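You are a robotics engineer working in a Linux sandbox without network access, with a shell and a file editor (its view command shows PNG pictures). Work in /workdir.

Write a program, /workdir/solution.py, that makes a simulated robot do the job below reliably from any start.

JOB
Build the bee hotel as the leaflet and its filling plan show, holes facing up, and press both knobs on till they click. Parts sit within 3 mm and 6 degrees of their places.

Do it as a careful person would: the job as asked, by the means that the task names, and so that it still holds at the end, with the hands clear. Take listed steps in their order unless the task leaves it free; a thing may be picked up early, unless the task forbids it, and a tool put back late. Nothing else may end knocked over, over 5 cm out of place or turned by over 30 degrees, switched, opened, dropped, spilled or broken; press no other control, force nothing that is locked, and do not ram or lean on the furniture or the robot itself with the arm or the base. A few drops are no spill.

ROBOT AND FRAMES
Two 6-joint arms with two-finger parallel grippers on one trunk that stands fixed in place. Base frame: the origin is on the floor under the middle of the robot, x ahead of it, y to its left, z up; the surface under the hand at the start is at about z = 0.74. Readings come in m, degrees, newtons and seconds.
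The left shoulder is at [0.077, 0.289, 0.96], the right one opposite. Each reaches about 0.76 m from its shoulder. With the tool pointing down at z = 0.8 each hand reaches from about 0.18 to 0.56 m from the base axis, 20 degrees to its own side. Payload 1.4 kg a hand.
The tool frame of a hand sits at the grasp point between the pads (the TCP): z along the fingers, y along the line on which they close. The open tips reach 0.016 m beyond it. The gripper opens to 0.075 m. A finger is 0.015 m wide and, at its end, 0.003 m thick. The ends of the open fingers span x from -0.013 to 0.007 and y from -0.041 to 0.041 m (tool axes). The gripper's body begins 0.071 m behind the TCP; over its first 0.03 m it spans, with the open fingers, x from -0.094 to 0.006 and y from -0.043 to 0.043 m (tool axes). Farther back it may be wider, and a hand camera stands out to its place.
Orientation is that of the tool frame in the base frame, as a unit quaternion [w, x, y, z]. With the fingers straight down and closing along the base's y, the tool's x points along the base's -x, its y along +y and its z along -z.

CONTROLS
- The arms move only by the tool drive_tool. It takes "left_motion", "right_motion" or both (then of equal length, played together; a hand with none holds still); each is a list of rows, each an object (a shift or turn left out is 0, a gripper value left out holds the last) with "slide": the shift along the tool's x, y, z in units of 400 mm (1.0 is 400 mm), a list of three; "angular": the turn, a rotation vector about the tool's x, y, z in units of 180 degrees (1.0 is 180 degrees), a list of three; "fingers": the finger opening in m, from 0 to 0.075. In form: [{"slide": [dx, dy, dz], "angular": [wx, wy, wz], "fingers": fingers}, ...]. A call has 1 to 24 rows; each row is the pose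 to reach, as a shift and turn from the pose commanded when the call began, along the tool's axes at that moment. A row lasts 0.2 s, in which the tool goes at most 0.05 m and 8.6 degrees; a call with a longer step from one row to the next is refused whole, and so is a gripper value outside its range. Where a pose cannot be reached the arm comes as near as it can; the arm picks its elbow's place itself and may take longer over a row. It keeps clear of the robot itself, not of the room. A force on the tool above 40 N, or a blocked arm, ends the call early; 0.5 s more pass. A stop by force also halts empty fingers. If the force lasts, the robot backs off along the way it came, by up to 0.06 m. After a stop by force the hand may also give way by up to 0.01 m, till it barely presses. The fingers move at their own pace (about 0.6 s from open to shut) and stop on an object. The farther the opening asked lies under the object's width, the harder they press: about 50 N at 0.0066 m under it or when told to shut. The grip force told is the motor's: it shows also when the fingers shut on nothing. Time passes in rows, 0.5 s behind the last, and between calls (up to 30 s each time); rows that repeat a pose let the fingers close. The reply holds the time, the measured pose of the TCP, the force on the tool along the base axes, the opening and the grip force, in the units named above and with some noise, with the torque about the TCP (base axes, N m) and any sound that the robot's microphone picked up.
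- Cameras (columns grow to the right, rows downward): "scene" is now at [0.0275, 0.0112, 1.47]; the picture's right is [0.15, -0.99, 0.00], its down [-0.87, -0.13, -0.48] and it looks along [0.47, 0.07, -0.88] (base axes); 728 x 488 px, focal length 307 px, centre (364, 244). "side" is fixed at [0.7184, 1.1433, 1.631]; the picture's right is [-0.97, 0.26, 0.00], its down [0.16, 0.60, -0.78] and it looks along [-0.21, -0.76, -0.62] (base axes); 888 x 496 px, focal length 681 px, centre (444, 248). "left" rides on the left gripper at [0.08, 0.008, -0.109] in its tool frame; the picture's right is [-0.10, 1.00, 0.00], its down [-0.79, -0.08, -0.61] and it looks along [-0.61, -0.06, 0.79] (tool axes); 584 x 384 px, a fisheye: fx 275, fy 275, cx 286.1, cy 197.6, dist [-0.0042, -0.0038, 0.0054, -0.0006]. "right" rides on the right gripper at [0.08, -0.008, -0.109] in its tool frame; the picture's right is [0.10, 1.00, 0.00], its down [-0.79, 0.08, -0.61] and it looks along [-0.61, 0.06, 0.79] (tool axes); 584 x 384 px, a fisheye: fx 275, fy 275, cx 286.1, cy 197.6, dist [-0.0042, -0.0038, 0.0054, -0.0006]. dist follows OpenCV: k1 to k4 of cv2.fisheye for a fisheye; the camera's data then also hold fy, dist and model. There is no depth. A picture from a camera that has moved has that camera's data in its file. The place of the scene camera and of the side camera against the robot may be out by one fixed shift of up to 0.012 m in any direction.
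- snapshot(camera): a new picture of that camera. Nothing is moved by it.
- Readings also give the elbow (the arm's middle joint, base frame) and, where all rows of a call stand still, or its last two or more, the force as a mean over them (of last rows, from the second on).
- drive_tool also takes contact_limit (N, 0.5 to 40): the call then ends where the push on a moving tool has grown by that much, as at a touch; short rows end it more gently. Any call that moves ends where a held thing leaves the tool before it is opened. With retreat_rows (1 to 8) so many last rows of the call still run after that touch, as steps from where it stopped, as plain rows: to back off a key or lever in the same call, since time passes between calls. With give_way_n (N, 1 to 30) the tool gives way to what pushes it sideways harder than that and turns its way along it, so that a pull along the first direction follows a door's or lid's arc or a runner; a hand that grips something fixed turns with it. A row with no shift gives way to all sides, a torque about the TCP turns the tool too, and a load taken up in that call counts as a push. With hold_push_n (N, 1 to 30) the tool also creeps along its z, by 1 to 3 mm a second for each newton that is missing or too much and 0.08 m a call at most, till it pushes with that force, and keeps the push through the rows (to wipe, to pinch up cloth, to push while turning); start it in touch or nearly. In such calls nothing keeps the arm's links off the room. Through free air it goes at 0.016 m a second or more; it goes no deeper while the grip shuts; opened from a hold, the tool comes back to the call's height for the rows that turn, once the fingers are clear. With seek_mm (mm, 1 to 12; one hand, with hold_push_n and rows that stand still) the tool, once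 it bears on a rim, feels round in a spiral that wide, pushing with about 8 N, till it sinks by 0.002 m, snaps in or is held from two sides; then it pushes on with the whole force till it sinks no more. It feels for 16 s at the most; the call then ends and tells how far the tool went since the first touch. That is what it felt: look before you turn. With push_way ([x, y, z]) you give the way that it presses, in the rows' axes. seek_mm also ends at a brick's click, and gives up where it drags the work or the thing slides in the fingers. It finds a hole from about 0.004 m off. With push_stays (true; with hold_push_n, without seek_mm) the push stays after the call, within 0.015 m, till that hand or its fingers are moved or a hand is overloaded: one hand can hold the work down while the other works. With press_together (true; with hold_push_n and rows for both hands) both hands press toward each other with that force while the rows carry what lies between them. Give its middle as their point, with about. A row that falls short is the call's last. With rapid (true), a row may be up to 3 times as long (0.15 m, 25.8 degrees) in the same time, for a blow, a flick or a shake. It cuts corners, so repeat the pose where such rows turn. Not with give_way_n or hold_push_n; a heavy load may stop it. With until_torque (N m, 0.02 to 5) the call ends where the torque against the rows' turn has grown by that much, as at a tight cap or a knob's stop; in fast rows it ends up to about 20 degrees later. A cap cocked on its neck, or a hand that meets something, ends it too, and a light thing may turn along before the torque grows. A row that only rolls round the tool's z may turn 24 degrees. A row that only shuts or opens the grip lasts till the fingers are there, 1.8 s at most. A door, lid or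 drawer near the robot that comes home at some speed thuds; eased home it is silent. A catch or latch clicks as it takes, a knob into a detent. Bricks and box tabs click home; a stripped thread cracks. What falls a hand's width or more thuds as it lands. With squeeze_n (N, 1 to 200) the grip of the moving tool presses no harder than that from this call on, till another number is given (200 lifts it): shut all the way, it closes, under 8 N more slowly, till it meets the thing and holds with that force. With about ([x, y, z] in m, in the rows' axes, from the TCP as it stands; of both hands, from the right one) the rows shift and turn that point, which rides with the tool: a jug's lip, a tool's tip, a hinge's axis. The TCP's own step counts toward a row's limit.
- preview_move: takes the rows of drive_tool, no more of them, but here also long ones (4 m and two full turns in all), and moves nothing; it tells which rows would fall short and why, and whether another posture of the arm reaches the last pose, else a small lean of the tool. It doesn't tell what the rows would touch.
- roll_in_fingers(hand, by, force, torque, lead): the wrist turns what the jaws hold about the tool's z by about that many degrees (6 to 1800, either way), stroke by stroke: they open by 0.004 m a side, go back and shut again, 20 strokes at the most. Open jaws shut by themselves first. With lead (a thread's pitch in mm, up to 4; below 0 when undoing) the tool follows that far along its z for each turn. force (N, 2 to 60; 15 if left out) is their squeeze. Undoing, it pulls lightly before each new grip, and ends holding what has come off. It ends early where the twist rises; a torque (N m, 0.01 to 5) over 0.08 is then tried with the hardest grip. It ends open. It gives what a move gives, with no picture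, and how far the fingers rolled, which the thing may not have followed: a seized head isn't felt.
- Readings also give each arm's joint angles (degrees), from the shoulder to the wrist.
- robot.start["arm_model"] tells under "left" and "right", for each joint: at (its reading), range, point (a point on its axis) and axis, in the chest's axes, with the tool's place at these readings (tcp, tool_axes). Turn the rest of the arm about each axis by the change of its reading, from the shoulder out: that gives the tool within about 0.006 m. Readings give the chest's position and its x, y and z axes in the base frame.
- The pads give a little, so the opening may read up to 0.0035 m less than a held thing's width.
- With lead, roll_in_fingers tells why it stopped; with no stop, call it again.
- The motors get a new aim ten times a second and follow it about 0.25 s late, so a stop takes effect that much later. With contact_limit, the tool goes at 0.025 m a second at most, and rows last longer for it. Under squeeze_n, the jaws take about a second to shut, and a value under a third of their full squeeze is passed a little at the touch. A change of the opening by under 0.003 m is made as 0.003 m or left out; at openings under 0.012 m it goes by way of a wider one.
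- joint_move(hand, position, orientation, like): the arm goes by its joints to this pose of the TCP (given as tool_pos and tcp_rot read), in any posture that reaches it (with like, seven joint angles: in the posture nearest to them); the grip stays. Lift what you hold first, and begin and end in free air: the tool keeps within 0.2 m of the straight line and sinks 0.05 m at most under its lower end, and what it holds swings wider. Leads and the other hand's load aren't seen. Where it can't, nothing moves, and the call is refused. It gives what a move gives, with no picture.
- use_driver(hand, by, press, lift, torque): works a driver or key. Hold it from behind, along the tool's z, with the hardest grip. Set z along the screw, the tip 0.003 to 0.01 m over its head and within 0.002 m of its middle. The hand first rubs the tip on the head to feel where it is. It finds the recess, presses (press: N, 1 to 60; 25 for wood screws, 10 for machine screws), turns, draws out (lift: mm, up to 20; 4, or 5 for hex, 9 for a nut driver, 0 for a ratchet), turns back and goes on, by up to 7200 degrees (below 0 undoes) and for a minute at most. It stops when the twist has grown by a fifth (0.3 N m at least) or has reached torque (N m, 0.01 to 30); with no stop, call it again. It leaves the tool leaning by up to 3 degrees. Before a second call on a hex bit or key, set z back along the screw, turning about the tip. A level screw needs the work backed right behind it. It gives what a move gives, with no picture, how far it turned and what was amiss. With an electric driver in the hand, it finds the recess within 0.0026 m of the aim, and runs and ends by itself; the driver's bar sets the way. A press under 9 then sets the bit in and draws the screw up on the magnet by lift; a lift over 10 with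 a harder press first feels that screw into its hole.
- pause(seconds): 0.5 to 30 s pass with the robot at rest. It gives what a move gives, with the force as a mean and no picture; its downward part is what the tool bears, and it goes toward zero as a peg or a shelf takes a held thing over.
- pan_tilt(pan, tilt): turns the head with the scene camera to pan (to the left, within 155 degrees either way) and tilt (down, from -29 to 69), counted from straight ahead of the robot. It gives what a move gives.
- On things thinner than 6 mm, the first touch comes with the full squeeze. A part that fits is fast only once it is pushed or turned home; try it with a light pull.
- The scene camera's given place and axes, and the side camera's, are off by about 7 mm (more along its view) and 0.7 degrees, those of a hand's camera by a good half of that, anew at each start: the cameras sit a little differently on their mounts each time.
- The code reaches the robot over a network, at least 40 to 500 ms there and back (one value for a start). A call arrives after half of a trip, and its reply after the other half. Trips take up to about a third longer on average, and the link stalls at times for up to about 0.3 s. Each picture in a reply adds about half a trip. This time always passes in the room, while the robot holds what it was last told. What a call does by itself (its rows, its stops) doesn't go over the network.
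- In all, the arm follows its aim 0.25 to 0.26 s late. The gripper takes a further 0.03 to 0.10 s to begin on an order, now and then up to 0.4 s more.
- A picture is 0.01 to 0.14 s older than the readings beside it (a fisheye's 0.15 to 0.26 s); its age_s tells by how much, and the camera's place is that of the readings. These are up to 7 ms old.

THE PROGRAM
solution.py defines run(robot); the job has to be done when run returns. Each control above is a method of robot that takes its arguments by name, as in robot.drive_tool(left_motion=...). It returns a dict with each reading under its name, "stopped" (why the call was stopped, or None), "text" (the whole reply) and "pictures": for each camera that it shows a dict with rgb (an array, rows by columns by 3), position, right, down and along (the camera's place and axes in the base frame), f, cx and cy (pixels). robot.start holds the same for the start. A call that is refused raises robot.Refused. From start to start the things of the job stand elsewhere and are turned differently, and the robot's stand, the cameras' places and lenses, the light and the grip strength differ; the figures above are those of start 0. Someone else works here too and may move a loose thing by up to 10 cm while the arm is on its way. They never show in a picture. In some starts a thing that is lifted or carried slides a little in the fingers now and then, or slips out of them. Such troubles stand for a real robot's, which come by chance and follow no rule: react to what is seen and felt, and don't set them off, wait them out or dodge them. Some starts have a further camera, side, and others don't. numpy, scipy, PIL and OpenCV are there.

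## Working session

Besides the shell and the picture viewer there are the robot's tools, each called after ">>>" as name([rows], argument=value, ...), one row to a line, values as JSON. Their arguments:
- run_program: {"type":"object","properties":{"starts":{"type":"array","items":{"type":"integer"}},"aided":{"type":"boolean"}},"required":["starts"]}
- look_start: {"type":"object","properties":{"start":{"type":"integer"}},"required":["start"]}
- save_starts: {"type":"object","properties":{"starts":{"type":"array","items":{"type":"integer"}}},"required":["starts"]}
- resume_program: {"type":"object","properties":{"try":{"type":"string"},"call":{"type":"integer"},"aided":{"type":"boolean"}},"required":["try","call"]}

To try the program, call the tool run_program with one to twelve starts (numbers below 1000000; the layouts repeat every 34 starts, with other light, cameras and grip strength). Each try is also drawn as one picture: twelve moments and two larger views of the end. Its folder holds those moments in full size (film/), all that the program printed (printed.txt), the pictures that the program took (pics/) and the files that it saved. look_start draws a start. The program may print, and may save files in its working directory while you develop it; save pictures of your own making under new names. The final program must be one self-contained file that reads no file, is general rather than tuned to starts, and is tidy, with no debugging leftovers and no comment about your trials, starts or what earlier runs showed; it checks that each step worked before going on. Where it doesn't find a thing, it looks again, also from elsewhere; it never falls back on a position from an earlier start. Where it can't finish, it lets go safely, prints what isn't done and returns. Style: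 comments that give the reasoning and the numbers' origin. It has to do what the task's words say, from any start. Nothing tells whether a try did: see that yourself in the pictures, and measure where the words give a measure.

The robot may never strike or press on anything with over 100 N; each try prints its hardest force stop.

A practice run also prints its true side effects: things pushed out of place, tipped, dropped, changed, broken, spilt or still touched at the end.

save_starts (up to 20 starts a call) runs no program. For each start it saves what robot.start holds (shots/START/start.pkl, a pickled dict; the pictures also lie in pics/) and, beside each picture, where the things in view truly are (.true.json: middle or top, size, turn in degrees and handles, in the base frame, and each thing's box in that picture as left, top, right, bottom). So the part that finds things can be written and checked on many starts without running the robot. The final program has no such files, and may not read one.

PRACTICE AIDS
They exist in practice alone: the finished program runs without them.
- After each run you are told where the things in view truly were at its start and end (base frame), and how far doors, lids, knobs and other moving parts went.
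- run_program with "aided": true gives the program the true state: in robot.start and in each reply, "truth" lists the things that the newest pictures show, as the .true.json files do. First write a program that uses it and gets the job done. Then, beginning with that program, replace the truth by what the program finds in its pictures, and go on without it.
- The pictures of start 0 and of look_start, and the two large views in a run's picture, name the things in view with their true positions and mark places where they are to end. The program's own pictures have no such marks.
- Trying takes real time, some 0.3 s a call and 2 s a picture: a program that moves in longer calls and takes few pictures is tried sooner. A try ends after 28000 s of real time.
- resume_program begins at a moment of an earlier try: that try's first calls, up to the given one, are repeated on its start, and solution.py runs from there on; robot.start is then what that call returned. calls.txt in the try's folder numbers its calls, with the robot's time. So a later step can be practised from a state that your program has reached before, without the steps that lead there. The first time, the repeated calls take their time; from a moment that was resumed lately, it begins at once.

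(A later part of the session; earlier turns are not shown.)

```bash
cd /workdir; cat src/90_build.py
```

```text
# ---------------------------------------------------------------------------------------------
# The job.
# ---------------------------------------------------------------------------------------------

# The filling plan: its first row lies under the roof, its first column at the house's +y side.
FILLING_PLAN = [["log", "reeds", "block"], ["reeds", "log", "reeds"], ["block", "clay", "block"]]
ACROSS = turn(2, 90 * DEG)
ENOUGH_MERIT = 3                                # of a grip: twice the error of a slow move
MOST_SETBACKS = 12                              # in one step of the leaflet


def leaflet_steps():
    def cells(*kinds):
        return [Seat(kind, pose([(1 - row) * CELL_PITCH, (1 - column) * CELL_PITCH, FLOOR]), RIM - FLOOR)
                for row, line_of_kinds in enumerate(FILLING_PLAN)
                for column, kind in enumerate(line_of_kinds) if kind in kinds]
    return {
        "long dividers": [Seat("long", pose([s * CELL_PITCH / 2, 0, FLOOR], ACROSS), RIM - FLOOR) for s in (1, -1)],
        "short dividers": [Seat("short", pose([0, s * CELL_PITCH / 2, FLOOR]), RIM - FLOOR) for s in (1, -1)],
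        "clay and drilled blocks": cells("clay", "block"), "logs": cells("log"), "reed bundles": cells("reeds"),
        "bird guard": [Seat("guard", pose([0, 0, POST_TOP], ACROSS), PEG_TOP - POST_TOP)],
        "knobs": [Seat("knob", pose([0, s * PEG_OUT, KNOB_SEAT]), PEG_TOP - KNOB_SEAT) for s in (1, -1)],
    }


class Builder:
    """Merits are arrays by hand and by pitch."""

    def __init__(self, robot):
        self.robot, self.world = robot, Map()
        self.eyes = Eyes(robot, self.world)
        self.hands = [Hand(robot, hand, self.eyes) for hand in SIDE]
        self.uncalibrated = list(self.hands)
        self.steps, self.rack_drawn = leaflet_steps(), False
        self.tried = collections.defaultdict(int)           # how often each grip was chosen for each part

    # -- Looking

    def look_for_lost(self, name, scene):
        """Looks from close by and from several sides, till two views or more agree on how it lies."""
        clues, last = [self.eyes.clues(name, scene)], self.world.pose(name)[:3, 3]
        poses, _ = fallen_poses(name, clues, self.eyes.bodies(), last, False, self.eyes.random)
        point, support = put(poses[0], middle_of(name)), 0.0
        hand = self.hands[int(point[1] < 0)]
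        for swing in np.array([25, -25, 55, -55]) * self.eyes.random.uniform(0.7, 1.2) * self.eyes.random.choice([DEG, -DEG]):
            hand.face(point, swing)
            close = self.eyes.survey(hand.hand)
            if name in self.eyes.known:
                break
            clues.append(self.eyes.clues(name, close))
            support = self.eyes.find_fallen(name, clues, last)
            point = put(self.world.pose(name), middle_of(name)) if support > 0.2 else last
            if len(clues) > 2 and support > (0.5, 0.4, 0.2)[len(clues) - 3]:
                self.eyes.known.append(name)
                self.eyes.check_ends(close.view, name)
                break
        hand.park()

    def look_for(self, names):
        """Looks from the head, and for what has fallen or is hidden from there, from the hands."""
        scene = self.eyes.survey("scene")
        for name in names:
            if name in self.eyes.once_lost and name not in self.eyes.known:
                self.look_for_lost(name, scene)
        for hand in self.hands:
            for y in (0.55, 0.25, -0.05):
                if not set(names) <= set(self.eyes.known):
                    hand.face(np.array([0.42, y * SIDE[hand.hand], TABLE]))
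                    self.eyes.survey(hand.hand)
            hand.park()
        if "house" not in self.eyes.known:
            raise Setback("the house is not in sight")

    # -- Choosing

    def merits(self, grips, margins):
        """The worth of each pitch at its best yaw.  More than 14 mm or degrees of margin is no better."""
        return np.array([np.minimum(margins(hand), 14).max(-1) + grips.liking for hand in self.hands])

    def take_merits(self, part, grips, place=None):
        """Where the part is now, a grip that was tried before counts for less."""
        if place is None:
            return self.take_merits(part, grips, self.world.pose(part)) - 2 * self.tried[part, grips]
        return self.merits(grips, lambda hand: hand.taking(part, place, grips.aims, grips).max(0))

    def leave_merits(self, part, grips, seat):
        merits = self.merits(grips, lambda hand: seat.margins(hand, part, grips.poses, grips.width))
        if seat.kind == "knob" and seat.holder:     # pitched farther, 17 N bend the wrist till it counts as blocked
            merits -= np.maximum(PITCHES / DEG - 28, 0)
        return merits

    def choose(self, seats):
        """Shares the loose parts out among the seats; gives the best pair and its merits at both ends."""
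        kinds = [seat.kind for seat in seats]
        parts = [name for name in self.eyes.known if kind_of(name) in kinds and self.world.parent[name] != "house"]
        if not parts:
            raise Setback("no part for this step is in sight")
        # One that is stuck in the house comes out first, and then one that has fallen.
        parts = ([part for part in parts if np.linalg.norm(self.world.between("house", part)[0][:2, 3]) < 0.12]
                 or [part for part in parts if part in self.eyes.once_lost] or parts)
        takes = {part: self.take_merits(part, upright_grips(kind_of(part))) for part in parts}
        leaves = {seat: self.leave_merits(seat.kind, upright_grips(seat.kind), seat) for seat in seats}
        worth = {(part, seat): joint_merit(takes[part], leaves[seat]).max()
                 for part in parts for seat in seats if kind_of(part) == seat.kind}
        sharings = [[pair for pair in zip(parts, order) if pair in worth] for order in itertools.permutations(seats)]
        pairs = max(sharings, key=lambda pairs: sum(100 + max(worth[pair], -10) for pair in pairs))
        part, seat = max(pairs, key=worth.get)
        return part, seat, takes[part], leaves[seat]

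    def free_spots(self, part, hand, lie):
        """Seats on the table, best first: with room round them, well in reach, and near the house."""
        kind, base = kind_of(part), arm_base(hand.hand)
        yaws = np.arange(4 // min(SYMMETRY[kind], 4) if is_upright(lie) else 4) * 90 * DEG
        spots = facing_away(patch(np.arange(270, 560, 35), np.arange(-560, 561, 35), [TABLE / MM]), base)
        spots = (spots[:, None] @ pose(R=turn(2, yaws))).reshape(-1, 4, 4)
        footprint = np.vstack([put(lie, part_points(kind)), [0, 0, 0]]) * [1, 1, 0]
        room = np.min([clearance(self.eyes.bodies([part, "robot"]), put(spots, footprint + UP * z * MM)) for z in (3, 31)], 0)
        detour = (abs(np.linalg.norm((spots[:, :3, 3] - base)[:, :2], axis=1) - 0.42)
                  + 0.3 * np.linalg.norm(spots[:, :3, 3] - self.world.pose("house")[:3, 3], axis=1))
        best = np.argsort(detour + 20 * (30 * MM - room))[:30 * len(yaws)]
        return [Seat(kind, T, holder=None, lie=lie) for T in spots[best]]

    def stopover(self, part, lie, first, second, shun=()):
        """A spot that suits two grips, each given with its merits at the other end: the one that brings
        the part, and the one that takes it on.  Gives the worse of the two, the spot and its merits."""
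        (grips, takes), (next_grips, next_leaves) = first, second
        best, enough = (-np.inf, None, None), min(takes.max(), next_leaves.max(), 10) - 1
        for spot in self.free_spots(part, self.hands[takes.max(1).argmax()], lie):
            leaves = self.leave_merits(part, grips, spot)
            worth = np.minimum(takes, leaves).max()
            if worth > best[0] and all(np.linalg.norm(spot.pose[:3, 3] - point) > 0.2 for point in shun):
                worth = min(worth, np.minimum(self.take_merits(part, next_grips, spot.pose @ lie), next_leaves).max())
                best = max(best, (worth, spot, leaves), key=lambda entry: entry[0])
            if best[0] > enough:
                break
        return best

    # -- Doing

    def draw_rack(self):
        """A board may stand too near the robot's deck for the fingers.  The rack is then drawn out by
        another board, once and by 30 mm at most: things may end 50 mm from where they stood."""
        merits = {board: self.take_merits(board, upright_grips(kind_of(board))) for board in self.eyes.held_by("rack")}
        board = max(merits, key=lambda board: merits[board].max())
        side, pitch = np.unravel_index(merits[board].argmax(), merits[board].shape)
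        hand, slot, rack = self.hands[side], self.world.local[board], self.world.pose("rack")
        pulls = np.arange(30, 0, -4)[:, None] * MM * rack[:3, 1] * np.sign(rack[0, 1])
        bulk = put(pose(pulls) @ rack, patch(np.linspace(-86, 86, 13), np.linspace(-85, 85, 13), [10]))
        pull = pulls[np.argmax(np.minimum(clearance(self.eyes.bodies(["robot", "rack", *merits]), bulk), 3 * MM))]
        note("draw", part=board, pull=pull / MM)  #dbg
        hand.grasp(board, upright_grips(kind_of(board)), pitch)
        self.rack_drawn = True
        wanted = hand.angles_for(shifted(hand.tool, pull))
        for _ in range(3):                                  # the arm yields by 20 mm before the rack's 4 N do
            hand.follow([hand.goal + wanted - hand.angles], SLOW, touching=True)
        drawn = self.world.pose(board)[:3, 3] - put(self.world.pose("rack"), slot[:3, 3])
        self.world.add("rack", None, shifted(self.world.pose("rack"), drawn * [1, 1, 0]), on_table("rack", 4, 2))
        hand.glide(hand.tool, SLOW)                         # takes the strain off before the fingers open
        hand.let_go("rack", slot, SLOT_PLAY)

    def carry(self, part, grips, seat, takes, leaves):
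        merits = joint_merit(takes, leaves)
        side, pitch = np.unravel_index(merits.argmax(), merits.shape)
        note("choose", part=part, hand=side, pitch=(PITCHES if len(grips.poses) == 9 else np.tile(TURNING_PITCHES, 4))[pitch] / DEG, i=pitch, n=len(grips.poses) + (grips is not upright_grips(kind_of(part)) and len(grips.poses) == 9), take=takes[side, pitch], leave=leaves[side, pitch], to=seat.holder or seat.pose[:2, 3] / MM, lie=seat.lie[2, 2])  #dbg
        self.tried[part, grips] += merits == merits.max()
        self.hands[side].grasp(part, grips, pitch)
        self.hands[side].rise()
        Insertion(self.hands[side], seat).carry_out()

    def make_room(self, part):
        """Sets aside a part that keeps the hands from a fallen one.  False if there is none."""
        at, known = self.world.pose(part)[:3, 3], self.eyes.known
        near = {name: np.linalg.norm(self.world.pose(name)[:3, 3] - at) for name in known
                if name != part and kind_of(name) in GRIPPING and self.world.parent[name] != "house"}
        for other in sorted(near, key=near.get)[:3]:
            self.eyes.known = [name for name in known if name != other]
            freed = max(self.take_merits(part, grips).max() for grips in rescue_grips(kind_of(part)))
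            self.eyes.known, grips = known, upright_grips(kind_of(other))
            takes = self.take_merits(other, grips)
            if min(freed, takes.max()) > ENOUGH_MERIT:
                _, spot, leaves = self.stopover(other, np.eye(4), (grips, takes), (grips, takes), [at])
                self.carry(other, grips, spot, takes, leaves)
                return True
        return False

    def turn_over(self, part, seat_merits):
        """Stands a fallen part up on a free spot or, if no grip allows that, lays it there more handily."""
        kind, (upright, lying, _) = kind_of(part), lies_of(part)
        options = [(grips, self.take_merits(part, grips)) for grips in rescue_grips(kind)]
        most = max(takes.max() for _, takes in options)
        if most < 1 and self.make_room(part):
            return
        options = [(grips, takes) for grips, takes in options if takes.max() >= min(most, 1)]
        onward = upright_grips(kind), seat_merits
        plans = [(*self.stopover(part, upright, option, onward), *option) for option in options]
        if max(plan[0] for plan in plans) < min(most, 2) - 1 and kind in TURNING:
            turning = turning_grips(kind)
            _, _, standing = self.stopover(part, upright, (turning, np.full((2, len(turning.poses)), 10)), onward)
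            plans += [(*self.stopover(part, lying, option, (turning, standing)), *option) for option in options]
        _, spot, leaves, grips, takes = max(plans, key=lambda plan: plan[0])
        self.carry(part, grips, spot, takes, leaves)

    def move_one(self, seats):
        """Brings a part to its seat or, if no one grip serves at both ends, to a stopover."""
        part, seat, takes, leaves = self.choose(seats)
        grips, direct = upright_grips(seat.kind), np.minimum(takes, leaves).max()
        if takes.max() < ENOUGH_MERIT and self.world.parent[part] == "rack" and not self.rack_drawn:
            return self.draw_rack()
        if direct < ENOUGH_MERIT and part in self.eyes.once_lost:
            if takes.max() < ENOUGH_MERIT or not is_upright(self.world.pose(part)):
                return self.turn_over(part, leaves)
        if direct < min(ENOUGH_MERIT, takes.max() - 2, leaves.max() - 2):
            worth, spot, there = self.stopover(part, np.eye(4), (grips, takes), (grips, leaves))
            if worth > direct + 1:
                seat, leaves = spot, there
        self.carry(part, grips, seat, takes, leaves)

    def clear_hands(self):
        """Lifts the hands, sets what a setback has left in one of them on a free spot, and parks."""
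        for hand in self.hands:
            hand.check_grip()
            if hand.bottom() < SAFE_HEIGHT - 10 * MM:
                hand.rise()
            if hand.part:
                grips = symmetries(hand.part) @ inv(self.world.local[hand.part])
                spots = [spot for lie in lies_of(hand.part)[:2] for spot in self.free_spots(hand.part, hand, lie)]
                Insertion(hand, max(spots, key=lambda spot: min(
                    spot.margins(hand, hand.part, grips, hand.gripped_width).max(), 8))).carry_out()
            hand.park()
            hand.synchronise()                              # a stop of either arm resets the aims of both

    def advance(self, seats):
        """One more turn of looking and doing."""
        self.clear_hands()
        if self.uncalibrated:
            self.robot.pan_tilt(pan=0, tilt=60)             # this takes in the whole table
            self.look_for(KIT)
            while self.uncalibrated:
                self.uncalibrated[0].calibrate()
                self.uncalibrated.pop(0).park()
        self.look_for([name for name in KIT if kind_of(name) in (seat.kind for seat in seats)])
        self.move_one(seats)

    def build(self):
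        for title, seats in self.steps.items():
            setbacks = 0
            while not all(seat.filled for seat in seats):
                try:
                    self.advance([seat for seat in seats if not seat.filled])
                except Setback as setback:
                    print(f"{title}: {setback}")
                    note("SETBACK", text=str(setback))  #dbg
                    setbacks += 1
                    if setbacks == MOST_SETBACKS:
                        return
            if DBG.get("until") == title: return  #dbg


def run(robot):
    builder = Builder(robot)
    builder.build()
    for _ in range(3):
        try:
            builder.clear_hands()
            break
        except Setback as setback:
            print(setback)
    undone = [title for title, seats in builder.steps.items() if not all(seat.filled for seat in seats)]
    print("Not done: " + ", ".join(undone) if undone else "The bee hotel is built and both knobs have clicked.")
```

```bash
cd /workdir; cat src/80_plan.py src/82_hand.py
```

```text
# ---------------------------------------------------------------------------------------------
# Planning grips.  A grip is the tool's pose in the part's frame.  Its pitch and hand must serve
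# both where the part is taken and where it goes; its yaw may differ by the part's symmetry.
# ---------------------------------------------------------------------------------------------

SAFE_HEIGHT = TABLE + 150 * MM                  # clears the knobs on their pegs by a centimetre
PITCHES = np.array([-15, -5, 5, 15, 24, 32, 40, 48, 57]) * DEG
TURNING_PITCHES = np.array([-48, -40, -32, -22, 0, 22, 32, 40, 48]) * DEG      # over a part that lies on its side
PAD = np.array([-1, 0, 7]) * MM                 # the middle of the pads' ends
TIPS = np.array([[-3, 0, 16], [7, 0, 16]]) * MM

# For each kind: its width, the fingertips' height on it, and its weight in newtons.  The heights
# keep the tips 3 to 5 mm over what lies below them: the house's rim, the guard's bar, the table.
GRIPPING = {"long": (12 * MM, 38 * MM, 0.7), "short": (12 * MM, 38 * MM, 0.7), "guard": (14.2 * MM, 16 * MM, 0.7),
            "block": (44 * MM, 65 * MM, 1.0), "clay": (44 * MM, 65 * MM, 2.0), "log": (44 * MM, 65 * MM, 0.8),
            "reeds": (43 * MM, 65 * MM, 0.4), "knob": (24 * MM, 3 * MM, 0.1)}
# For turning a part over: how far up it the pads go when they come from its top or from its bottom.
# A board that lies flat is taken by the tab between its notches.
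TURNING = {"long": (47, 47), "short": (13, 13), "knob": (15, 8), **dict.fromkeys(("block", "clay", "log", "reeds"), (67, 18))}
TAB, TAB_GAP = 43.6 * MM, 5.5 * MM               # the gap puts the fingers in the middle of the notches
# Between a pad and the part: as the fingers come down on it (less where room is short), and leave it.
WIDE_GAP, NARROW_GAP, LEAVE_GAP = 9 * MM, 4.5 * MM, 2.5 * MM


def symmetries(name):
    count = SYMMETRY[kind_of(name)]
    return pose(R=turn(2, np.arange(count) * 2 * np.pi / count))


class Grips:
    """The tool's poses in a part's frame, by pitch and by yaw, and how well each pitch suits.  Where
    the fingers come down askew, at the aims, the pads square the part up as they shut."""

    def __init__(self, kind, tools, width, liking, gap=WIDE_GAP, aims=None):
        self.poses = symmetries(kind) @ tools[:, None]
        self.aims = self.poses if aims is None else symmetries(kind) @ aims[:, None]
        self.width, self.liking, self.gap = width, liking, gap


def tips_at(height, R):
    """Tool poses with the pads over the origin and the lower edge of the tips at this height."""
    return pose(np.c_[-(R @ PAD)[:, :2], height - (R @ TIPS.T)[:, 2].min(-1)], R)


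@functools.lru_cache(None)
def upright_grips(kind):
    width, height, _ = GRIPPING[kind]
    return Grips(kind, tips_at(height, tool_turned(0, PITCHES)), width, -0.03 * abs(PITCHES / DEG - 15))


@functools.lru_cache(None)
def turning_grips(kind):
    """The fingers come down aslant on a lying part, so that they are as much aslant once it stands."""
    lie, pitches = lies_of(kind)[1], np.tile(TURNING_PITCHES, 2)
    R = tool_turned(np.repeat([90, -90], len(TURNING_PITCHES)) * DEG, pitches)
    from_top = np.round(-R[:, :, 2] @ lie[:3, 2], 3)
    pads = put(lie, np.interp(np.sign(from_top), (-1, 1), TURNING[kind][::-1])[:, None] * MM * UP)
    tools = inv(lie) @ pose(pads * [1, 1, 0]) @ tips_at(max(pads[0, 2] - 11 * MM, 3 * MM), R)
    width, gap = (TAB, TAB_GAP) if SYMMETRY[kind] == 2 else (GRIPPING[kind][0], WIDE_GAP)
    return Grips(kind, tools, width, -0.05 * abs(abs(pitches) / DEG - 40), gap)


@functools.lru_cache(None)
def rescue_grips(kind):
    """All the grips for a fallen part.  The last kind serves where room or reach is short."""
    if kind == "guard":
        return [upright_grips(kind)]
    upright, turning = upright_grips(kind), turning_grips(kind)
    if SYMMETRY[kind] == 2:                     # on the rack's teeth a board stands only 17 mm over its neighbour
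        return [upright, turning, Grips(kind, shifted(upright.poses[:, 0], 10 * MM * UP), upright.width, upright.liking - 1)]
    # Leaning by 25 degrees about a filling's axis, or across a knob's, gives 0.1 m more reach.
    askew = pose(middle_of(kind), turn(1 if kind == "knob" else 2, np.array([-25, 25]) * DEG)) @ pose(-middle_of(kind))
    tools = backed_off(turning.poses[:, 0], 0 if kind == "knob" else 5 * MM)
    return [upright, turning, Grips(kind, np.tile(tools, (2, 1, 1)), turning.width, np.tile(turning.liking, 2) - 2, 15 * MM,
                                    (askew[:, None] @ tools).reshape(-1, 4, 4))]


def hand_balls(opening):
    """The hand as balls in the tool's frame: the camera, the wrist, the body and the fingers' edges."""
    balls = [(80, 0, -110, 27), (52, 0, -125, 20), (22, 0, -135, 22), (-44, 0, -160, 36)]
    balls += [(x, y, z, 18) for x in (-78, -45, -12) for y in (-27, 0, 27) for z in (-89, -125)]
    for z, back, out in ((3, -14, 4.6), (-5, -21, 6), (-14, -29, 7.6), (-30, -44, 14), (-46, -58, 21), (-62, -72, 28)):
        balls += [(x, s * (opening / 2 / MM + out), z, 0) for x in np.linspace(back, 7, 3) for s in (1, -1)]
    balls = np.array(balls) * MM
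    return balls[:, :3], balls[:, 3]


def fingertips(opening):
    """The ends of the fingers, which are meant to come within 3 mm of things."""
    return np.array([(x, s * (opening / 2 / MM + out), z) for s in (1, -1)
                     for x, out, z in ((-3, 2.3, 16), (7, 2.3, 16), (-14, 4.6, 3), (7, 4.6, 3), (-21, 6, -5))]) * MM


@functools.lru_cache(None)
def part_points(kind):
    """Points round the underside and the top of a part: what may strike as it is carried."""
    corners = SHAPES[kind].corners
    rim = corners[ConvexHull(corners[:, :2]).vertices] * [1, 1, 0]
    rim = np.vstack([np.linspace(a, b, 1 + int(np.linalg.norm(b - a) / (35 * MM)), endpoint=False)
                     for a, b in zip(rim, np.roll(rim, 1, 0))])
    return np.vstack([rim, rim + 2 * middle_of(kind)])


def hand_clearance(bodies, tools, opening):
    points, radii = hand_balls(opening)
    return clearance(bodies, put(tools, points), radii)


def backed_off(tools, distance):
    return pose(-tools[..., :3, 2] * np.asarray(distance)[..., None]) @ tools


def way_out(tools, count=10):
    """Back along the fingers, in even steps, till their tips are at the safe height."""
    distance = np.maximum(SAFE_HEIGHT + 17 * MM - tools[..., 2, 3], 0.04) / -tools[..., 2, 2]
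    return backed_off(tools[..., None, :, :], distance[..., None] * np.linspace(0, 1, count))


def way_up(tools, bottom, count=10):
    """Straight up, till the underside of the held part is at the safe height."""
    return pose(np.linspace(0, SAFE_HEIGHT - bottom, count)[:, None] * UP) @ tools[..., None, :, :]


def joint_merit(takes, leaves):
    """A grip is as good as its worse end; the better end settles ties."""
    return np.minimum(takes, leaves) + 0.1 * (takes + leaves)


def route(hand, start, end, bodies, load):
    """A way in the joints between two high poses that does not sag, drawn in if it must be."""
    best, best_room = None, -np.inf
    for drawn in (0, 0.08, 0.16):
        way = np.linspace(start, end, 30)
        tools = forward(hand, way)
        arc = np.sin(np.linspace(0, np.pi, 30))
        tools[:, 2, 3] = np.maximum(tools[:, 2, 3], np.linspace(*tools[[0, -1], 2, 3], 30)) + arc * drawn / 4
        tools[:, :2, 3] -= (arc * drawn)[:, None] * unit(tools[:, :2, 3] - arm_base(hand)[:2])
        way[1:-1] = nearest_angles(hand, tools[1:-1])
        tools = forward(hand, way[3:-3])
        room = min(hand_clearance(bodies, tools, 0.06).min(), clearance(bodies, put(tools, load)).min())
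        if room > best_room:
            best, best_room = way, room
        if room > 7 * MM:
            break
    return best


# ---------------------------------------------------------------------------------------------
# A hand: an arm with its camera and the map.  Only one hand is over the table at a time.
# ---------------------------------------------------------------------------------------------

LEAST_MARGIN = -1.5                                         # the soft arm and the pads give that much
PARK = np.array([100, -10, 5, -10, 0, 0]) * DEG             # swung out to the side, off the table


def sliding(grip, drop, swivel):
    """The doubt of a held part, which its weight may draw down between the pads, or swivel there.
    The camera sees the pads edge on, and could not tell a shift along them from these two."""
    level = unit(np.cross(grip[:3, 1], UP))
    pads = adjoint(pose(put(grip, PAD), np.c_[level, np.cross(UP, level), UP]))
    return pads @ spread((0.6, 0.6, drop), (0.4, swivel, 0.4)) @ pads.T


class Hand(Arm):
    def __init__(self, robot, hand, eyes):
        super().__init__(robot, hand, eyes.world)
        self.eyes, eyes.arms[hand] = eyes, self
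        self.gripped, self.gripped_width = None, 0.0        # the held part's pose and width when the fingers shut

    @property
    def part(self):
        return next(iter(self.eyes.held_by(self.hand)), None)

    # -- Moves in free air

    def travel(self, angles, opening=None):
        load = put(self.world.local[self.part], part_points(kind_of(self.part))) if self.part else TIPS
        zero = self.world.zero[self.hand]
        way = route(self.hand, self.angles + zero, angles + zero, self.eyes.bodies([self.part]), load)
        self.follow(way[1:] - zero, opening=opening)

    def glide(self, tool, top=FAST):
        """Straight to a tool pose nearby."""
        self.follow(self.angles_for(np.array([blend(self.tool, tool, t) for t in np.linspace(0, 1, 9)[1:]])), top)

    def bottom(self):
        return lowest(self.part, self.world.pose(self.part)) if self.part else put(self.tool, TIPS)[:, 2].min()

    def rise(self):
        self.follow(self.angles_for((way_up(self.tool, self.bottom()) if self.part else way_out(self.tool))[1:]), STEADY)

    def park(self):
        parked = PARK * [SIDE[self.hand], 1, 1, 1, 1, 1]
        if abs(self.angles - parked).max() > 5 * DEG:
            self.travel(parked)

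    def face(self, point, swing=0.0):
        """Holds the camera high, toward a point on the table, and swung round that point."""
        way = (point - arm_base(self.hand)) * [1, 1, 0]
        at = arm_base(self.hand) + unit(way) * np.clip(np.linalg.norm(way) - 0.08, 0.23, 0.45)
        pitch = np.interp(np.linalg.norm(way), (0.2, 0.36, 0.54, 0.7), (-8, 20, 20, 40)) * DEG
        tool = pose(at, tool_turned(np.arctan2(way[1], way[0]), pitch))
        self.travel(self.angles_for(pose(point, turn(2, swing)) @ pose(-point) @ tool), 0.075)

    def calibrate(self):
        """One look at its own fingers and at the house takes out most of an arm's errors."""
        self.face(self.world.pose("house")[:3, 3])
        view = self.eyes.picture(self.hand)
        self.eyes.measure_fingers(view, self.hand)
        if not self.eyes.measure(view, "house"):
            raise Setback(f"the {self.hand} hand does not see the house")
        self.eyes.measure_around(view)

    # -- Rating grips

    def joint_room(self, tools):
        return slack(inverse(self.hand, tools) - self.world.zero[self.hand]) / DEG

    def free_room(self, tools, opening, bodies):
        """In millimetres.  The robot keeps clear of itself by its readings, errors and all."""
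        as_read = forward(self.hand, self.angles_for(tools))
        return np.minimum(hand_clearance(bodies, tools, opening),
                          hand_clearance([(KEPT_CLEAR, np.eye(4))], as_read, opening)) / MM

    def rate(self, name, place, grips, width, gap, straight):
        """The worst margin, in millimetres of room or degrees of joint range, that each grip has at a
        place: on the empty hand's way, and on the loaded one's, which must begin with a straight rise."""
        tools, bodies, kind = place @ grips, self.eyes.bodies([name]), kind_of(name)
        margins = self.joint_room(np.array([tools, shifted(tools, UP * straight), backed_off(tools, 25 * MM)])).min(0)
        tips = clearance([*bodies, (SHAPES[kind], place)], put(tools, fingertips(width + 2 * gap)))
        margins = np.minimum(margins, 5 * tips / MM)
        some = margins > LEAST_MARGIN
        if some.any():
            empty = forward(self.hand, nearest_angles(self.hand, way_out(tools[some])))
            loaded = forward(self.hand, nearest_angles(self.hand, way_up(tools[some], lowest(name, place))))
            room = np.minimum(self.free_room(empty, width + 2 * gap, bodies), self.free_room(loaded, width, bodies))
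            parts = loaded @ inv(grips[some])[:, None]
            risen = parts[..., 2, 3] > place[2, 3] + straight + 10 * MM
            room = np.where(risen, np.minimum(room, clearance(bodies, put(parts, part_points(kind))) / MM + 4), room)
            margins[some] = np.minimum(margins[some], room.min(-1))
        return np.where(margins > LEAST_MARGIN, margins, margins - 20)

    def taking(self, name, place, aims, grips):
        """Margins with the usual gap and, if need be, with the narrow one, which is then a margin itself."""
        margins = [self.rate(name, place, aims, grips.width, grips.gap, 25 * MM)]
        if margins[0].max() < NARROW_GAP / MM:
            margins.append(np.minimum(self.rate(name, place, aims, grips.width, NARROW_GAP, 25 * MM), NARROW_GAP / MM))
        return np.array(margins)

    # -- Taking and letting go

    def sight(self, part):
        """A part that has fallen may also be tilted, or the other way up, and must match more closely."""
        view, fell = self.eyes.picture(self.hand), part in self.eyes.once_lost
        if not self.eyes.in_sight(view, part):
            return
        if self.world.parent[part] == "rack":
            self.eyes.measure(view, "rack", on_table("rack", 8, 4))
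        leeways = [on_table(part, 10, 20 if is_small(part) else 5, self.world.pose(part))] + [spread(4, 6)] * fell
        if not self.eyes.measure(view, part, *leeways, least=GOOD_MATCH + 0.12 * fell):
            self.eyes.forget(part)
            raise Setback(f"{part} is not where it was")
        if fell and not self.eyes.check_ends(view, part):
            raise Setback(f"{part} has its holes at the other end")
        self.eyes.measure_around(view)

    def grasp(self, part, grips, pitch):
        margins = self.taking(part, self.world.pose(part), grips.aims[pitch], grips)
        if margins.max() < LEAST_MARGIN:
            raise Setback(f"there is no room to take {part}")
        narrow, yaw = np.unravel_index(margins.argmax(), margins.shape)
        gap, aim, width = NARROW_GAP if narrow else grips.gap, grips.aims[pitch, yaw], grips.width
        if narrow: note("approach", n=narrow, margin=margins.max())  #dbg

        def target():
            return self.world.pose(part) @ aim

        self.travel(self.angles_for(way_out(target())[-1]), width + 2 * gap)
        self.sight(part)
        self.glide(backed_off(target(), 36 * MM))
        self.sight(part)
        self.glide(target(), SLOW)
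        if np.linalg.norm(self.tool[:3, 3] - target()[:3, 3]) > 8 * MM:        # thrice the usual miss
            self.eyes.forget(part)
            raise Setback(f"something keeps the hand from {part}")
        self.grip(0)
        note("grip", part=part, width=self.width / MM, off=off(inv(target()) @ self.tool))  #dbg
        if abs(self.width - width) > 5 * MM:
            self.eyes.forget(part)
            self.grip(min(max(self.width, width) + 2 * gap, 0.075))
            raise Setback(f"the fingers missed {part}")
        # The pads have centred the part and squared it up; along them it stays as it was met.
        missed = motion_of(self.world.between(self.hand, part)[0] @ aim) * [1, 0, 1, 0, 1, 0]
        self.gripped = motion(missed) @ inv(grips.poses[pitch, yaw])
        self.gripped_width, self.weight = width, GRIPPING[kind_of(part)][2]
        self.world.add(part, self.hand, self.gripped, spread(1, 1))

    def measure_held(self, view):
        """Starts from the pose at the grip each time: like pictures have like errors, which would add up."""
        mount = self.world.local[view.camera]
        screens = [(gripper_shape(round(self.width, 3))[0], inv(mount), 0.0)]
        fit, loose = (Fit(view, SHAPES[kind_of(self.part)], inv(mount) @ self.gripped,
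                          sliding(inv(self.gripped), *doubt), screens) for doubt in ((4, 1), (9, 7)))
        if loose.match > fit.match + 0.08:
            fit = loose
        note_fit(self.eyes, view, self.part, fit, 0); note("held", part=self.part, loose=fit is loose, off=off(inv(self.gripped) @ mount @ fit.pose))  #dbg
        if fit.match > GOOD_MATCH:
            self.world.add(self.part, self.hand, mount @ fit.pose, spread(1, 1))

    def has_slid(self):
        """Whether the part hangs by under half of its grip, and would swivel at a touch."""
        return (inv(self.gripped) @ self.world.local[self.part])[2, 3] < -11 * MM

    def check_grip(self):
        """Strikes a part from the map if the fingers have shut where it was."""
        if self.part and self.width < self.gripped_width - 5 * MM:
            self.eyes.forget(self.part)
            self.weight = 0.0
        return self.part is not None

    def let_go(self, holder, T, doubt):
        self.world.add(self.part, holder, T, doubt)
        self.weight = 0.0
        self.grip(self.width + 2 * LEAVE_GAP + 1.5 * MM)    # the pads spring back by that much
        self.rise()
```

```bash
cd /workdir; cat src/65_eyes.py src/57_fallen.py
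```

```text
# ---------------------------------------------------------------------------------------------
# Looking: keeps the map true to what the cameras show.
# ---------------------------------------------------------------------------------------------

# Large things come first, since they hide the small ones and share their colours.
KIT = ["leaflet", "plan", "house", "rack", *RACK_SLOTS, "guard", "clay", "reeds 1", "reeds 2", "reeds 3",
       "log 1", "log 2", "block 1", "block 2", "block 3", "knob 1", "knob 2"]
SYMMETRY = {"long": 2, "short": 2, "guard": 2, "block": 4, "clay": 4, "log": 24, "reeds": 24, "knob": 24}
GOOD_MATCH = 0.55                               # true fits reach 0.7 to 0.95, false ones about 0.3
SLOT_PLAY = spread((3, 0.8, 0.3), (1.5, 0.2, 0.5))          # of a board in the rack


def is_small(name):
    return SYMMETRY.get(kind_of(name), 1) > 2


def is_upright(T):
    return T[2, 2] > np.cos(8 * DEG)


def on_table(name, shift, yaw, T=np.eye(4)):
    """The doubt, in millimetres and degrees, of a thing at T that can only slide on a level top."""
    back = adjoint(pose(R=T[:3, :3].T))
    spins_unseen = SYMMETRY.get(kind_of(name)) == 24 and abs(T[2, 2]) > 0.9
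    return back @ spread((shift, shift, 0.4), (0.2, 0.2, 0.2 if spins_unseen else yaw)) @ back.T


def best_fit(view, shape, expected, doubt, screens):
    """A square seen askew fits badly in many ways, so a doubtful yaw is tried in three steps."""
    if doubt[5, 5] < (15 * DEG) ** 2:
        return Fit(view, shape, expected, doubt, screens)
    narrower = np.diag([1, 1, 1, 1, 1, 10 * DEG / np.sqrt(doubt[5, 5])])
    return max((Fit(view, shape, expected @ pose(R=turn(2, yaw * DEG)), narrower @ doubt @ narrower, screens)
                for yaw in (0, 30, -30)), key=lambda fit: fit.match)


class Eyes:
    def __init__(self, robot, world):
        self.robot, self.world, self.arms = robot, world, {}
        self.known, self.seen_close, self.once_lost = ["robot"], set(), set()
        self.before = None                      # the scene camera's first view since a part was set down
        self.random = np.random.default_rng(0)
        world.add("robot", None, np.eye(4), spread(0, 0))
        for hand in SIDE:                       # the mounts' errors are twice as large along the view
            world.add(hand + " camera", hand, MOUNT[hand], spread((4, 4, 8), 0.45))

    def picture(self, camera):
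        picture = self.robot.snapshot(camera=camera)["pictures"][camera]
        view = View(picture, camera + " camera")
        if view.camera not in self.world.slot:
            self.world.add(view.camera, None, camera_pose(picture), spread((10, 10, 15), 0.9))
        note_state(self)  #dbg
        return view

    def forget(self, name):
        if name in self.known:
            self.known.remove(name)
            self.once_lost.add(name)
            self.world.hang(name, None)

    def held_by(self, holder):
        return tuple(name for name in self.known if self.world.parent[name] == holder)

    def shape(self, name):
        parts = IN_RACK if name == "rack" and name not in self.known else {
            part: self.world.local[part] for part in self.held_by(name)}
        own = SHAPES[kind_of(name)]
        return Group([(own, np.eye(4))] + [(SHAPES[kind_of(part)], T) for part, T in parts.items()]) if parts else own

    def bodies(self, without=()):
        return [(SHAPES[kind_of(name)], self.world.pose(name)) for name in self.known if name not in without]

    def screens(self, view, without):
        back = inv(self.world.pose(view.camera))
        grippers = [(gripper_shape(round(arm.width, 3))[0], arm.tool) for arm in self.arms.values()]
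        return [(shape, back @ T, 1.5 * MM) for shape, T in self.bodies(without) + grippers]

    def take_in(self, view, name, fit):
        """No shape is modelled perfectly: a fit is held no truer than 0.6 % of its distance."""
        ray = np.r_[inv(fit.pose)[:3, 3], 0, 0, 0]
        blur = spread(0.15, 0.2) + 0.006 ** 2 * np.outer(ray, ray)
        soften = np.linalg.inv(np.eye(6) + fit.weight @ blur)
        self.world.learn(view.camera, name, fit.pose, soften @ fit.weight, soften @ fit.pull)

    def fit(self, view, name, leeway):
        expected, doubt = self.world.expect(view.camera, name)
        return best_fit(view, self.shape(name), expected, 2 * doubt + leeway + spread(0.7, 0.4),
                        self.screens(view, (name, *self.held_by(name))))

    def measure(self, view, name, *leeways, least=GOOD_MATCH):
        """Looks for a thing where it is expected, and allowing for each of the leeways in which it
        may have shifted.  A shift is believed only if it fits clearly better."""
        best, best_leeway = self.fit(view, name, 0), 0
        for leeway in leeways:
            if best.match < 0.85:
                fit = self.fit(view, name, leeway)
                if fit.match > best.match + 0.06:
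                    best, best_leeway = fit, leeway
        note_fit(self, view, name, best, best_leeway)  #dbg
        if best.match < least:
            return False
        self.world.loosen(name, best_leeway)
        self.take_in(view, name, best)
        self.seen_close.add(name)
        return True

    def in_sight(self, view, name):
        T, shape = self.world.between(view.camera, name)[0], SHAPES[kind_of(name)]
        return view.shows(T, shape.outline(inv(T)[:3, 3])[0], self.screens(view, (name,))).mean() > 0.35

    def measure_fingers(self, view, hand):
        """The fingers' outlines tell how the camera truly sits on its mount."""
        expected, doubt = self.world.expect(view.camera, hand)
        fit = Fit(view, gripper_shape(round(self.arms[hand].width, 4))[1], expected, doubt + spread(0.5, 0.3))
        note_fit(self, view, hand, fit, 0)  #dbg
        if fit.match >= GOOD_MATCH:
            self.take_in(view, hand, fit)

    def measure_around(self, view):
        """Refines the things near a hand that only the scene camera has seen so far."""
        places = {name: self.world.between(view.camera, name)[0] for name in self.known[1:]}
        for name in sorted(places, key=lambda name: np.linalg.norm(places[name][:3, 3])):
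            T = places[name]
            in_view = view.usable[view.index(view.project(T[:3, 3]))] and np.linalg.norm(T[:3, 3]) < 0.42
            if in_view and name not in (*self.seen_close, "leaflet", "plan") and not self.world.parent[name]:
                self.measure(view, name)

    def pattern(self, name):
        if name == "rack":
            return rack_pattern(self.held_by(name) if name in self.known else RACK_SLOTS)
        return PATTERNS[kind_of(name)]

    def still_there(self, view, colours, name):
        T = self.world.pose(name)
        if is_upright(T):
            T = facing_away(T[:3, 3], colours.camera[:3, 3]) if is_small(name) else T
            if colours.scores(self.pattern(name), pose(patch([-5, 0, 5], [-5, 0, 5], [0])) @ T).max() < 0.4:
                return False
        return self.fit(view, name, spread(2, 1)).match > 0.5

    def find(self, view, colours, name, doubtful):
        """Searches the whole table for a thing: by colour first, then by the edges of the best few."""
        if is_small(name):
            poses = facing_away(table_points(5), colours.camera[:3, 3])
        else:
            poses = pose(table_points(12)[:, None], turn(2, np.arange(0, 360, 10) * DEG)).reshape(-1, 4, 4)
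        poses, scores = colours.best(self.pattern(name), poses)
        without = {*doubtful, *(part for holder in doubtful for part in self.held_by(holder))}
        middles = poses[:, None, :3, 3] + 16 * MM * UP
        free = (clearance(self.bodies(without), middles) > (6 if kind_of(name) == "knob" else 14) * MM) & (scores > 0.25)
        shape = self.shape(name)
        doubt = on_table(name, 6, 25 if is_small(name) else 4)
        least = 0.88 if name in self.once_lost else GOOD_MATCH     # a fallen knob matches 0.8 of an upright one
        best, best_merit = None, 0
        while free.any() and scores[free][0] + 0.6 > best_merit + 0.1:
            T, score = poses[free][0], scores[free][0]
            expected, camera_doubt = self.world.expect_at(view.camera, T)
            fit = best_fit(view, shape, expected, doubt + np.diag(np.diag(camera_doubt) * [0, 0, 1, 1, 1, 0]),
                           self.screens(view, without))
            if fit.match > least and score + 0.6 * fit.match > best_merit:
                best, best_merit = (T, fit), score + 0.6 * fit.match
            free &= np.linalg.norm(poses[:, :3, 3] - T[:3, 3], axis=1) > 25 * MM
        if best is None:
            return False
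        T, fit = best
        seen = self.world.pose(view.camera) @ fit.pose
        self.world.add(name, None, pose(T[:3, 3], turn(2, yaw_of(seen))), on_table(name, 100, 30))
        self.take_in(view, name, fit)
        self.seen_close.discard(name)
        note_fit(self, view, name, fit, best_merit)  #dbg
        if name == "rack" and name not in self.known:
            for divider, T in IN_RACK.items():
                self.world.add(divider, name, T, SLOT_PLAY)
                self.known.append(divider)
        if name not in self.known:
            self.known.append(name)
        return True

    def find_in_rack(self, view, name):
        """A board that slips from the fingers may fall back into a slot."""
        if name not in RACK_SLOTS or "rack" not in self.known:
            return False
        taken = [self.world.local[board][1, 3] for board in self.held_by("rack")]
        for T in sorted(IN_RACK.values(), key=lambda T: abs(T - IN_RACK[name]).max()):
            self.world.add(name, "rack", T, 4 * SLOT_PLAY)
            if all(abs(T[1, 3] - y) > 20 * MM for y in taken) and self.fit(view, name, 0).match > 0.7:
                self.known.append(name)
                return True
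        return False

    def clues(self, name, colours):
        return Clues(colours, name, self.screens(colours.view, ()))

    def find_fallen(self, name, clues, last):
        """Takes the scene camera's clues and then a hand's, the newest last.  Enters the pose that
        they bear out best, and tells how well the hand's views do so: up to 1, wrong poses about 0.3."""
        shape, newest, found = SHAPES[kind_of(name)], clues[-1], []
        for flat in (True, False):
            for T, score in zip(*fallen_poses(name, clues, self.bodies(), last, flat, self.random)):
                doubt = on_table(name, 4, 6, T) if flat else spread(4, 5)
                expected, camera_doubt = self.world.expect_at(newest.view.camera, T)
                fit = Fit(newest.view, shape, expected, doubt + camera_doubt, newest.screens)
                seen = inv(newest.back) @ fit.pose if fit.match > GOOD_MATCH else T
                far, *near = [clue.support(Fit(clue.view, shape, clue.back @ seen, spread(2.5, 2), clue.screens))
                              for clue in clues[:-1]] + [newest.support(fit)]
                # Six freedoms fit better than three, and most things come to lie flat.
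                found.append((0.4 * score + np.mean(near) + 0.3 * far + 0.2 * flat, np.mean(near), T, doubt, fit))
        merit, support, T, doubt, fit = max(found, key=lambda entry: entry[0])
        self.world.add(name, None, T, doubt)
        if fit.match > GOOD_MATCH:
            self.take_in(newest.view, name, fit)
        note_fit(self, newest.view, name, fit, 0); note("fallen", part=name, merit=support * 100, flat=doubt[2, 2] != 16e-6, at=put(self.world.pose(name), middle_of(name)) / MM, z=self.world.pose(name)[:3, 2])  #dbg
        return support

    def check_ends(self, view, name):
        """A filling's outline is the same either way up, but only one end has holes.  False if the
        map had the ends mixed up, which is then put right."""
        T, middle = self.world.between(view.camera, name)[0], middle_of(name)
        facing = unit(inv(T)[:3, 3] - middle)[2]
        across = np.linspace(-24, 24, 72)
        end = patch(across, across, [0]) + 2 * middle * (facing > 0)
        inner = np.hypot(end[:, 0], end[:, 1]) < 15 * MM
        if (kind_of(name) not in ("block", "clay", "log") or abs(facing) < 0.4
                or not view.shows(T, 1.2 * (end[inner] - middle) + middle, self.screens(view, (name,))).all()):
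            return True
        pixels = view.project(put(T, end)).reshape(72, 72, 2).astype(np.float32)
        light = np.log(cv2.remap(view.image, pixels, None, cv2.INTER_LINEAR).sum(2) + 18)
        texture = (cv2.GaussianBlur(light, (0, 0), 1.5) - cv2.GaussianBlur(light, (0, 0), 4)).ravel()[inner].std()
        note("ends", part=name, facing=facing * 100, ratio=texture * 1000)  #dbg
        if texture > 0.024 if facing > 0 else texture < 0.032:      # a plain end gives up to 0.02, holes 0.035 or more
            return True
        T = self.world.pose(name) @ upside_down(name)
        self.world.add(name, None, T, on_table(name, 2, 2, T) + spread(1, 1))
        return False

    def survey(self, camera):
        """Looks for all that is not on the map.  The scene camera, which has the whole table in
        view while the arms are parked, also checks that the rest is still where it was."""
        view = self.picture(camera)
        colours = Colours(view, self.world.pose(view.camera), self.before if camera == "scene" else None)
        if camera == "scene":
            self.before = self.before or view
        else:
            colours.claim(gripper_shape(0.075)[0], self.world.pose(camera))
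        doubtful = [name for name in KIT if name not in self.known or (
            camera == "scene" and not self.world.parent[name] and not self.still_there(view, colours, name))]
        for name in KIT:
            if name not in doubtful and self.world.parent[name] not in doubtful:
                colours.claim(SHAPES[kind_of(name)], self.world.pose(name))
        for name in list(doubtful):
            if camera == "scene" and name in self.once_lost and name not in self.known:
                continue                        # from so far off, a fallen part can pass for an upright one
            if (name in self.held_by("rack") or name not in self.known and self.find_in_rack(view, name)
                    or self.find(view, colours, name, doubtful)):
                doubtful.remove(name)
                colours.camera = self.world.pose(view.camera)
                for part in (name, *self.held_by(name)):
                    colours.claim(SHAPES[kind_of(part)], self.world.pose(part))
        if doubtful: note("missing", text=str(doubtful))  #dbg
        return colours


# ---------------------------------------------------------------------------------------------
# Finding a part that has fallen.  It may lie any way up and on anything, so poses are drawn at
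# random and bettered, by how well they cover the part's colour and lie on edges in several views.
# ---------------------------------------------------------------------------------------------

PART_COLOURS = {"long": ["pale face"], "short": ["dark face", "dark"], "log": ["bark", "sawn"], "guard": ["green"],
                "knob": ["red"]}


def middle_of(name):
    return UP * SHAPES[kind_of(name)].corners[:, 2].max() / 2


def lowest(name, T):
    return put(T, SHAPES[kind_of(name)].corners)[..., 2].min(-1)


def upside_down(name):
    return pose(2 * middle_of(name), turn(0, np.pi))


def lies_of(name):
    """A part's poses on a level top: upright, on its side, and upside down."""
    T = pose(R=turn(0, np.array([0, 90, 180]) * DEG)) @ pose(-middle_of(name))
    return pose(-lowest(name, T)[:, None] * UP) @ T


@functools.lru_cache(None)
def skin_of(kind):
    """Points spread evenly over a shape's surface, and its normals there."""
    shape, random = SHAPES[kind], np.random.default_rng(0)
    hulls = [ConvexHull(solid.corners) for solid in shape.solids]
    triangles = np.vstack([hull.points[hull.simplices] for hull in hulls])
    areas = np.linalg.norm(np.cross(*np.swapaxes(np.diff(triangles, axis=1), 0, 1)), axis=1)
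    chosen = np.searchsorted(np.cumsum(areas), (np.arange(160) + 0.5) / 160 * areas.sum())
    points = (random.dirichlet((1, 1, 1), 160)[:, None] @ triangles[chosen])[:, 0]
    normals = np.vstack([hull.equations[:, :3] for hull in hulls])[chosen]
    bare = distances(shape.planes, points + MM * normals).min(1) > 0
    return points[bare], normals[bare]


class Clues:
    """What one view tells of a fallen part.  Each pixel speaks for it (1) or against it (-1); one
    of a known thing says little, since that thing may hide the part or share its colour."""

    def __init__(self, colours, name, screens):
        self.view, self.back, self.kind, self.screens = colours.view, inv(colours.camera), kind_of(name), screens
        likeness = np.max([colours.map(colour) for colour in PART_COLOURS.get(self.kind, [self.kind])], 0)
        votes = np.clip(4 * likeness - 1, -1, 1)
        self.new = np.ones(votes.shape, np.float32)         # the worth of an edge: little, if it is a known one
        for shape, T, _ in screens[1:]:
            points, _ = self.view.showing(shape, T, [screen for screen in screens if screen[1] is not T])
            for pixel in self.view.project(put(T, points)).round().astype(int).tolist():
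                cv2.circle(self.new, pixel, 2, 0.3, -1)
        if colours.changed is None:
            votes = np.where(colours.claimed, np.clip(votes, -0.25, 0.1), votes)
        else:
            votes = np.where(colours.changed, votes, np.where(colours.claimed, -0.25, np.minimum(votes, 0)))
            self.new = cv2.dilate(colours.changed.astype(np.float32), np.ones((3, 3)))
        self.votes = cv2.GaussianBlur(votes.astype(np.float32), (0, 0), 1)

    def support(self, fit):
        """The share of the whole outline that lies on new edges, less the share that lies on none."""
        if not fit.match:
            return 0.0
        whole = len(SHAPES[self.kind].outline(inv(fit.pose)[:3, 3])[0])
        return np.where(fit.on_edge, self.new[self.view.index(fit.pixels)], -1).sum() / whole

    def votes_at(self, points):
        return self.votes[self.view.index(self.view.project(put(self.back, points)))]

    def score(self, poses, blur):
        view, T = self.view, (self.back @ poses).astype(np.float32)
        eye = inv(T)[:, None, :3, 3]
        points, normals = skin_of(self.kind)
        shown = 4 * np.maximum((unit(eye - points) * normals).sum(-1), 0)      # a body shows a quarter of its skin
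        cover = (shown * self.votes[view.index(view.project(put(T, points)))]).mean(-1)
        edges = SHAPES[self.kind].edges
        points, along, a, b = np.swapaxes(edges[::1 + len(edges) // 100], 0, 1)
        shown = np.maximum(((eye - points) * a).sum(-1), ((eye - points) * b).sum(-1)) > 0
        pixels = view.project(put(T, points))
        du, dv = np.moveaxis(view.project(put(T, points + MM * along)) - pixels, -1, 0)
        way = np.round(np.arctan2(du, -dv) / (np.pi / 8)).astype(int) % 8
        return cover + 3 * (shown * (view.edge_field(blur) * self.new)[(way, *view.index(pixels))]).mean(-1)


def unlike(name, poses, scores, count):
    """The best few of the poses, leaving out those that are much like a better one."""
    long_way = poses[:, :3, :1] * poses[:, None, :3, 0] * (SYMMETRY[kind_of(name)] == 2)
    marks = np.c_[put(poses, middle_of(name)[None])[:, 0] / (20 * MM), poses[:, :3, 2] / 0.4, long_way.reshape(-1, 9) / 0.4]
    chosen, left = [], np.argsort(-scores)
    while len(left) and len(chosen) < count:
        chosen.append(left[0])
        left = left[np.linalg.norm(marks[left] - marks[left[0]], axis=1) > 1]
    return poses[chosen], scores[chosen]


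def fallen_poses(name, clues, bodies, last, flat, random):
    """The likeliest poses, best first: flat on the table, or else anyhow and anywhere above it."""
    count, middle = 20000, middle_of(name)

    def nearness(points):                       # to where it was last: few things roll farther than 0.15 m
        return 1 / (1 + (np.linalg.norm((points - last)[..., :2], axis=-1) / 0.2) ** 4)

    starts = pose(R=turn(2, random.uniform(0, 2 * np.pi, count))) @ random.choice(lies_of(name), count, p=(0.1, 0.8, 0.1))
    heights = TABLE + put(starts, middle[None])[:, 0, 2]
    if not flat:
        tilts = random.normal(size=(2, count)) * [[60 * DEG], [20 * DEG]]
        starts, heights = starts @ pose(R=turn(0, tilts[0]) @ turn(1, tilts[1])), TABLE + random.uniform(0.01, 0.14, count)
    places = np.repeat(table_points(4), 3, 0)
    places[:, 2] = random.choice(heights, len(places))
    chances = np.maximum(np.mean([clue.votes_at(places) for clue in clues], 0), 0) ** 2 * nearness(places) + 1e-9
    middles = random.choice(places, count, p=chances / chances.sum())
    poses = pose(np.c_[middles[:, :2], heights if flat else middles[:, 2]], starts[:, :3, :3]) @ pose(-middle)
    skin = skin_of(kind_of(name))[0][::6]

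    def rated(poses, blur):
        sunk = np.maximum(-clearance(bodies, put(poses, skin)) / MM - 2, 0)
        return np.mean([clue.score(poses, blur) for clue in clues], 0) - 0.04 * sunk + 0.25 * (nearness(put(poses, middle[None])[:, 0]) - 1)

    poses, _ = unlike(name, poses, np.concatenate([rated(some, 3) for some in np.split(poses, 10)]), 40)
    freedom = np.array([MM, MM, MM, DEG, DEG, DEG]) * (1 - flat * np.array([0, 0, 1, 1, 1, 0]))
    for size in (10, 8, 6, 5, 4, 3, 2, 1.5):
        steps = motion(random.normal(size=(60, 6)) * freedom * size * np.linspace(0, 1, 60)[:, None] ** 0.5)
        about = pose(put(poses, middle[None]))
        tries = about @ steps @ inv(about) @ poses[:, None]
        scores = rated(tries.reshape(-1, 4, 4), 3 if size > 5 else 2 if size > 2 else 1).reshape(len(poses), -1)
        poses, scores = tries[np.arange(len(poses)), scores.argmax(1)], scores.max(1)
    # Which way up a thing is hardly shows in these scores, so the best are handed on both ways.
    poses, scores = unlike(name, poses, scores, 16)
    return np.vstack([poses, poses[:8] @ upside_down(name)]), np.r_[scores, scores[:8]]
```

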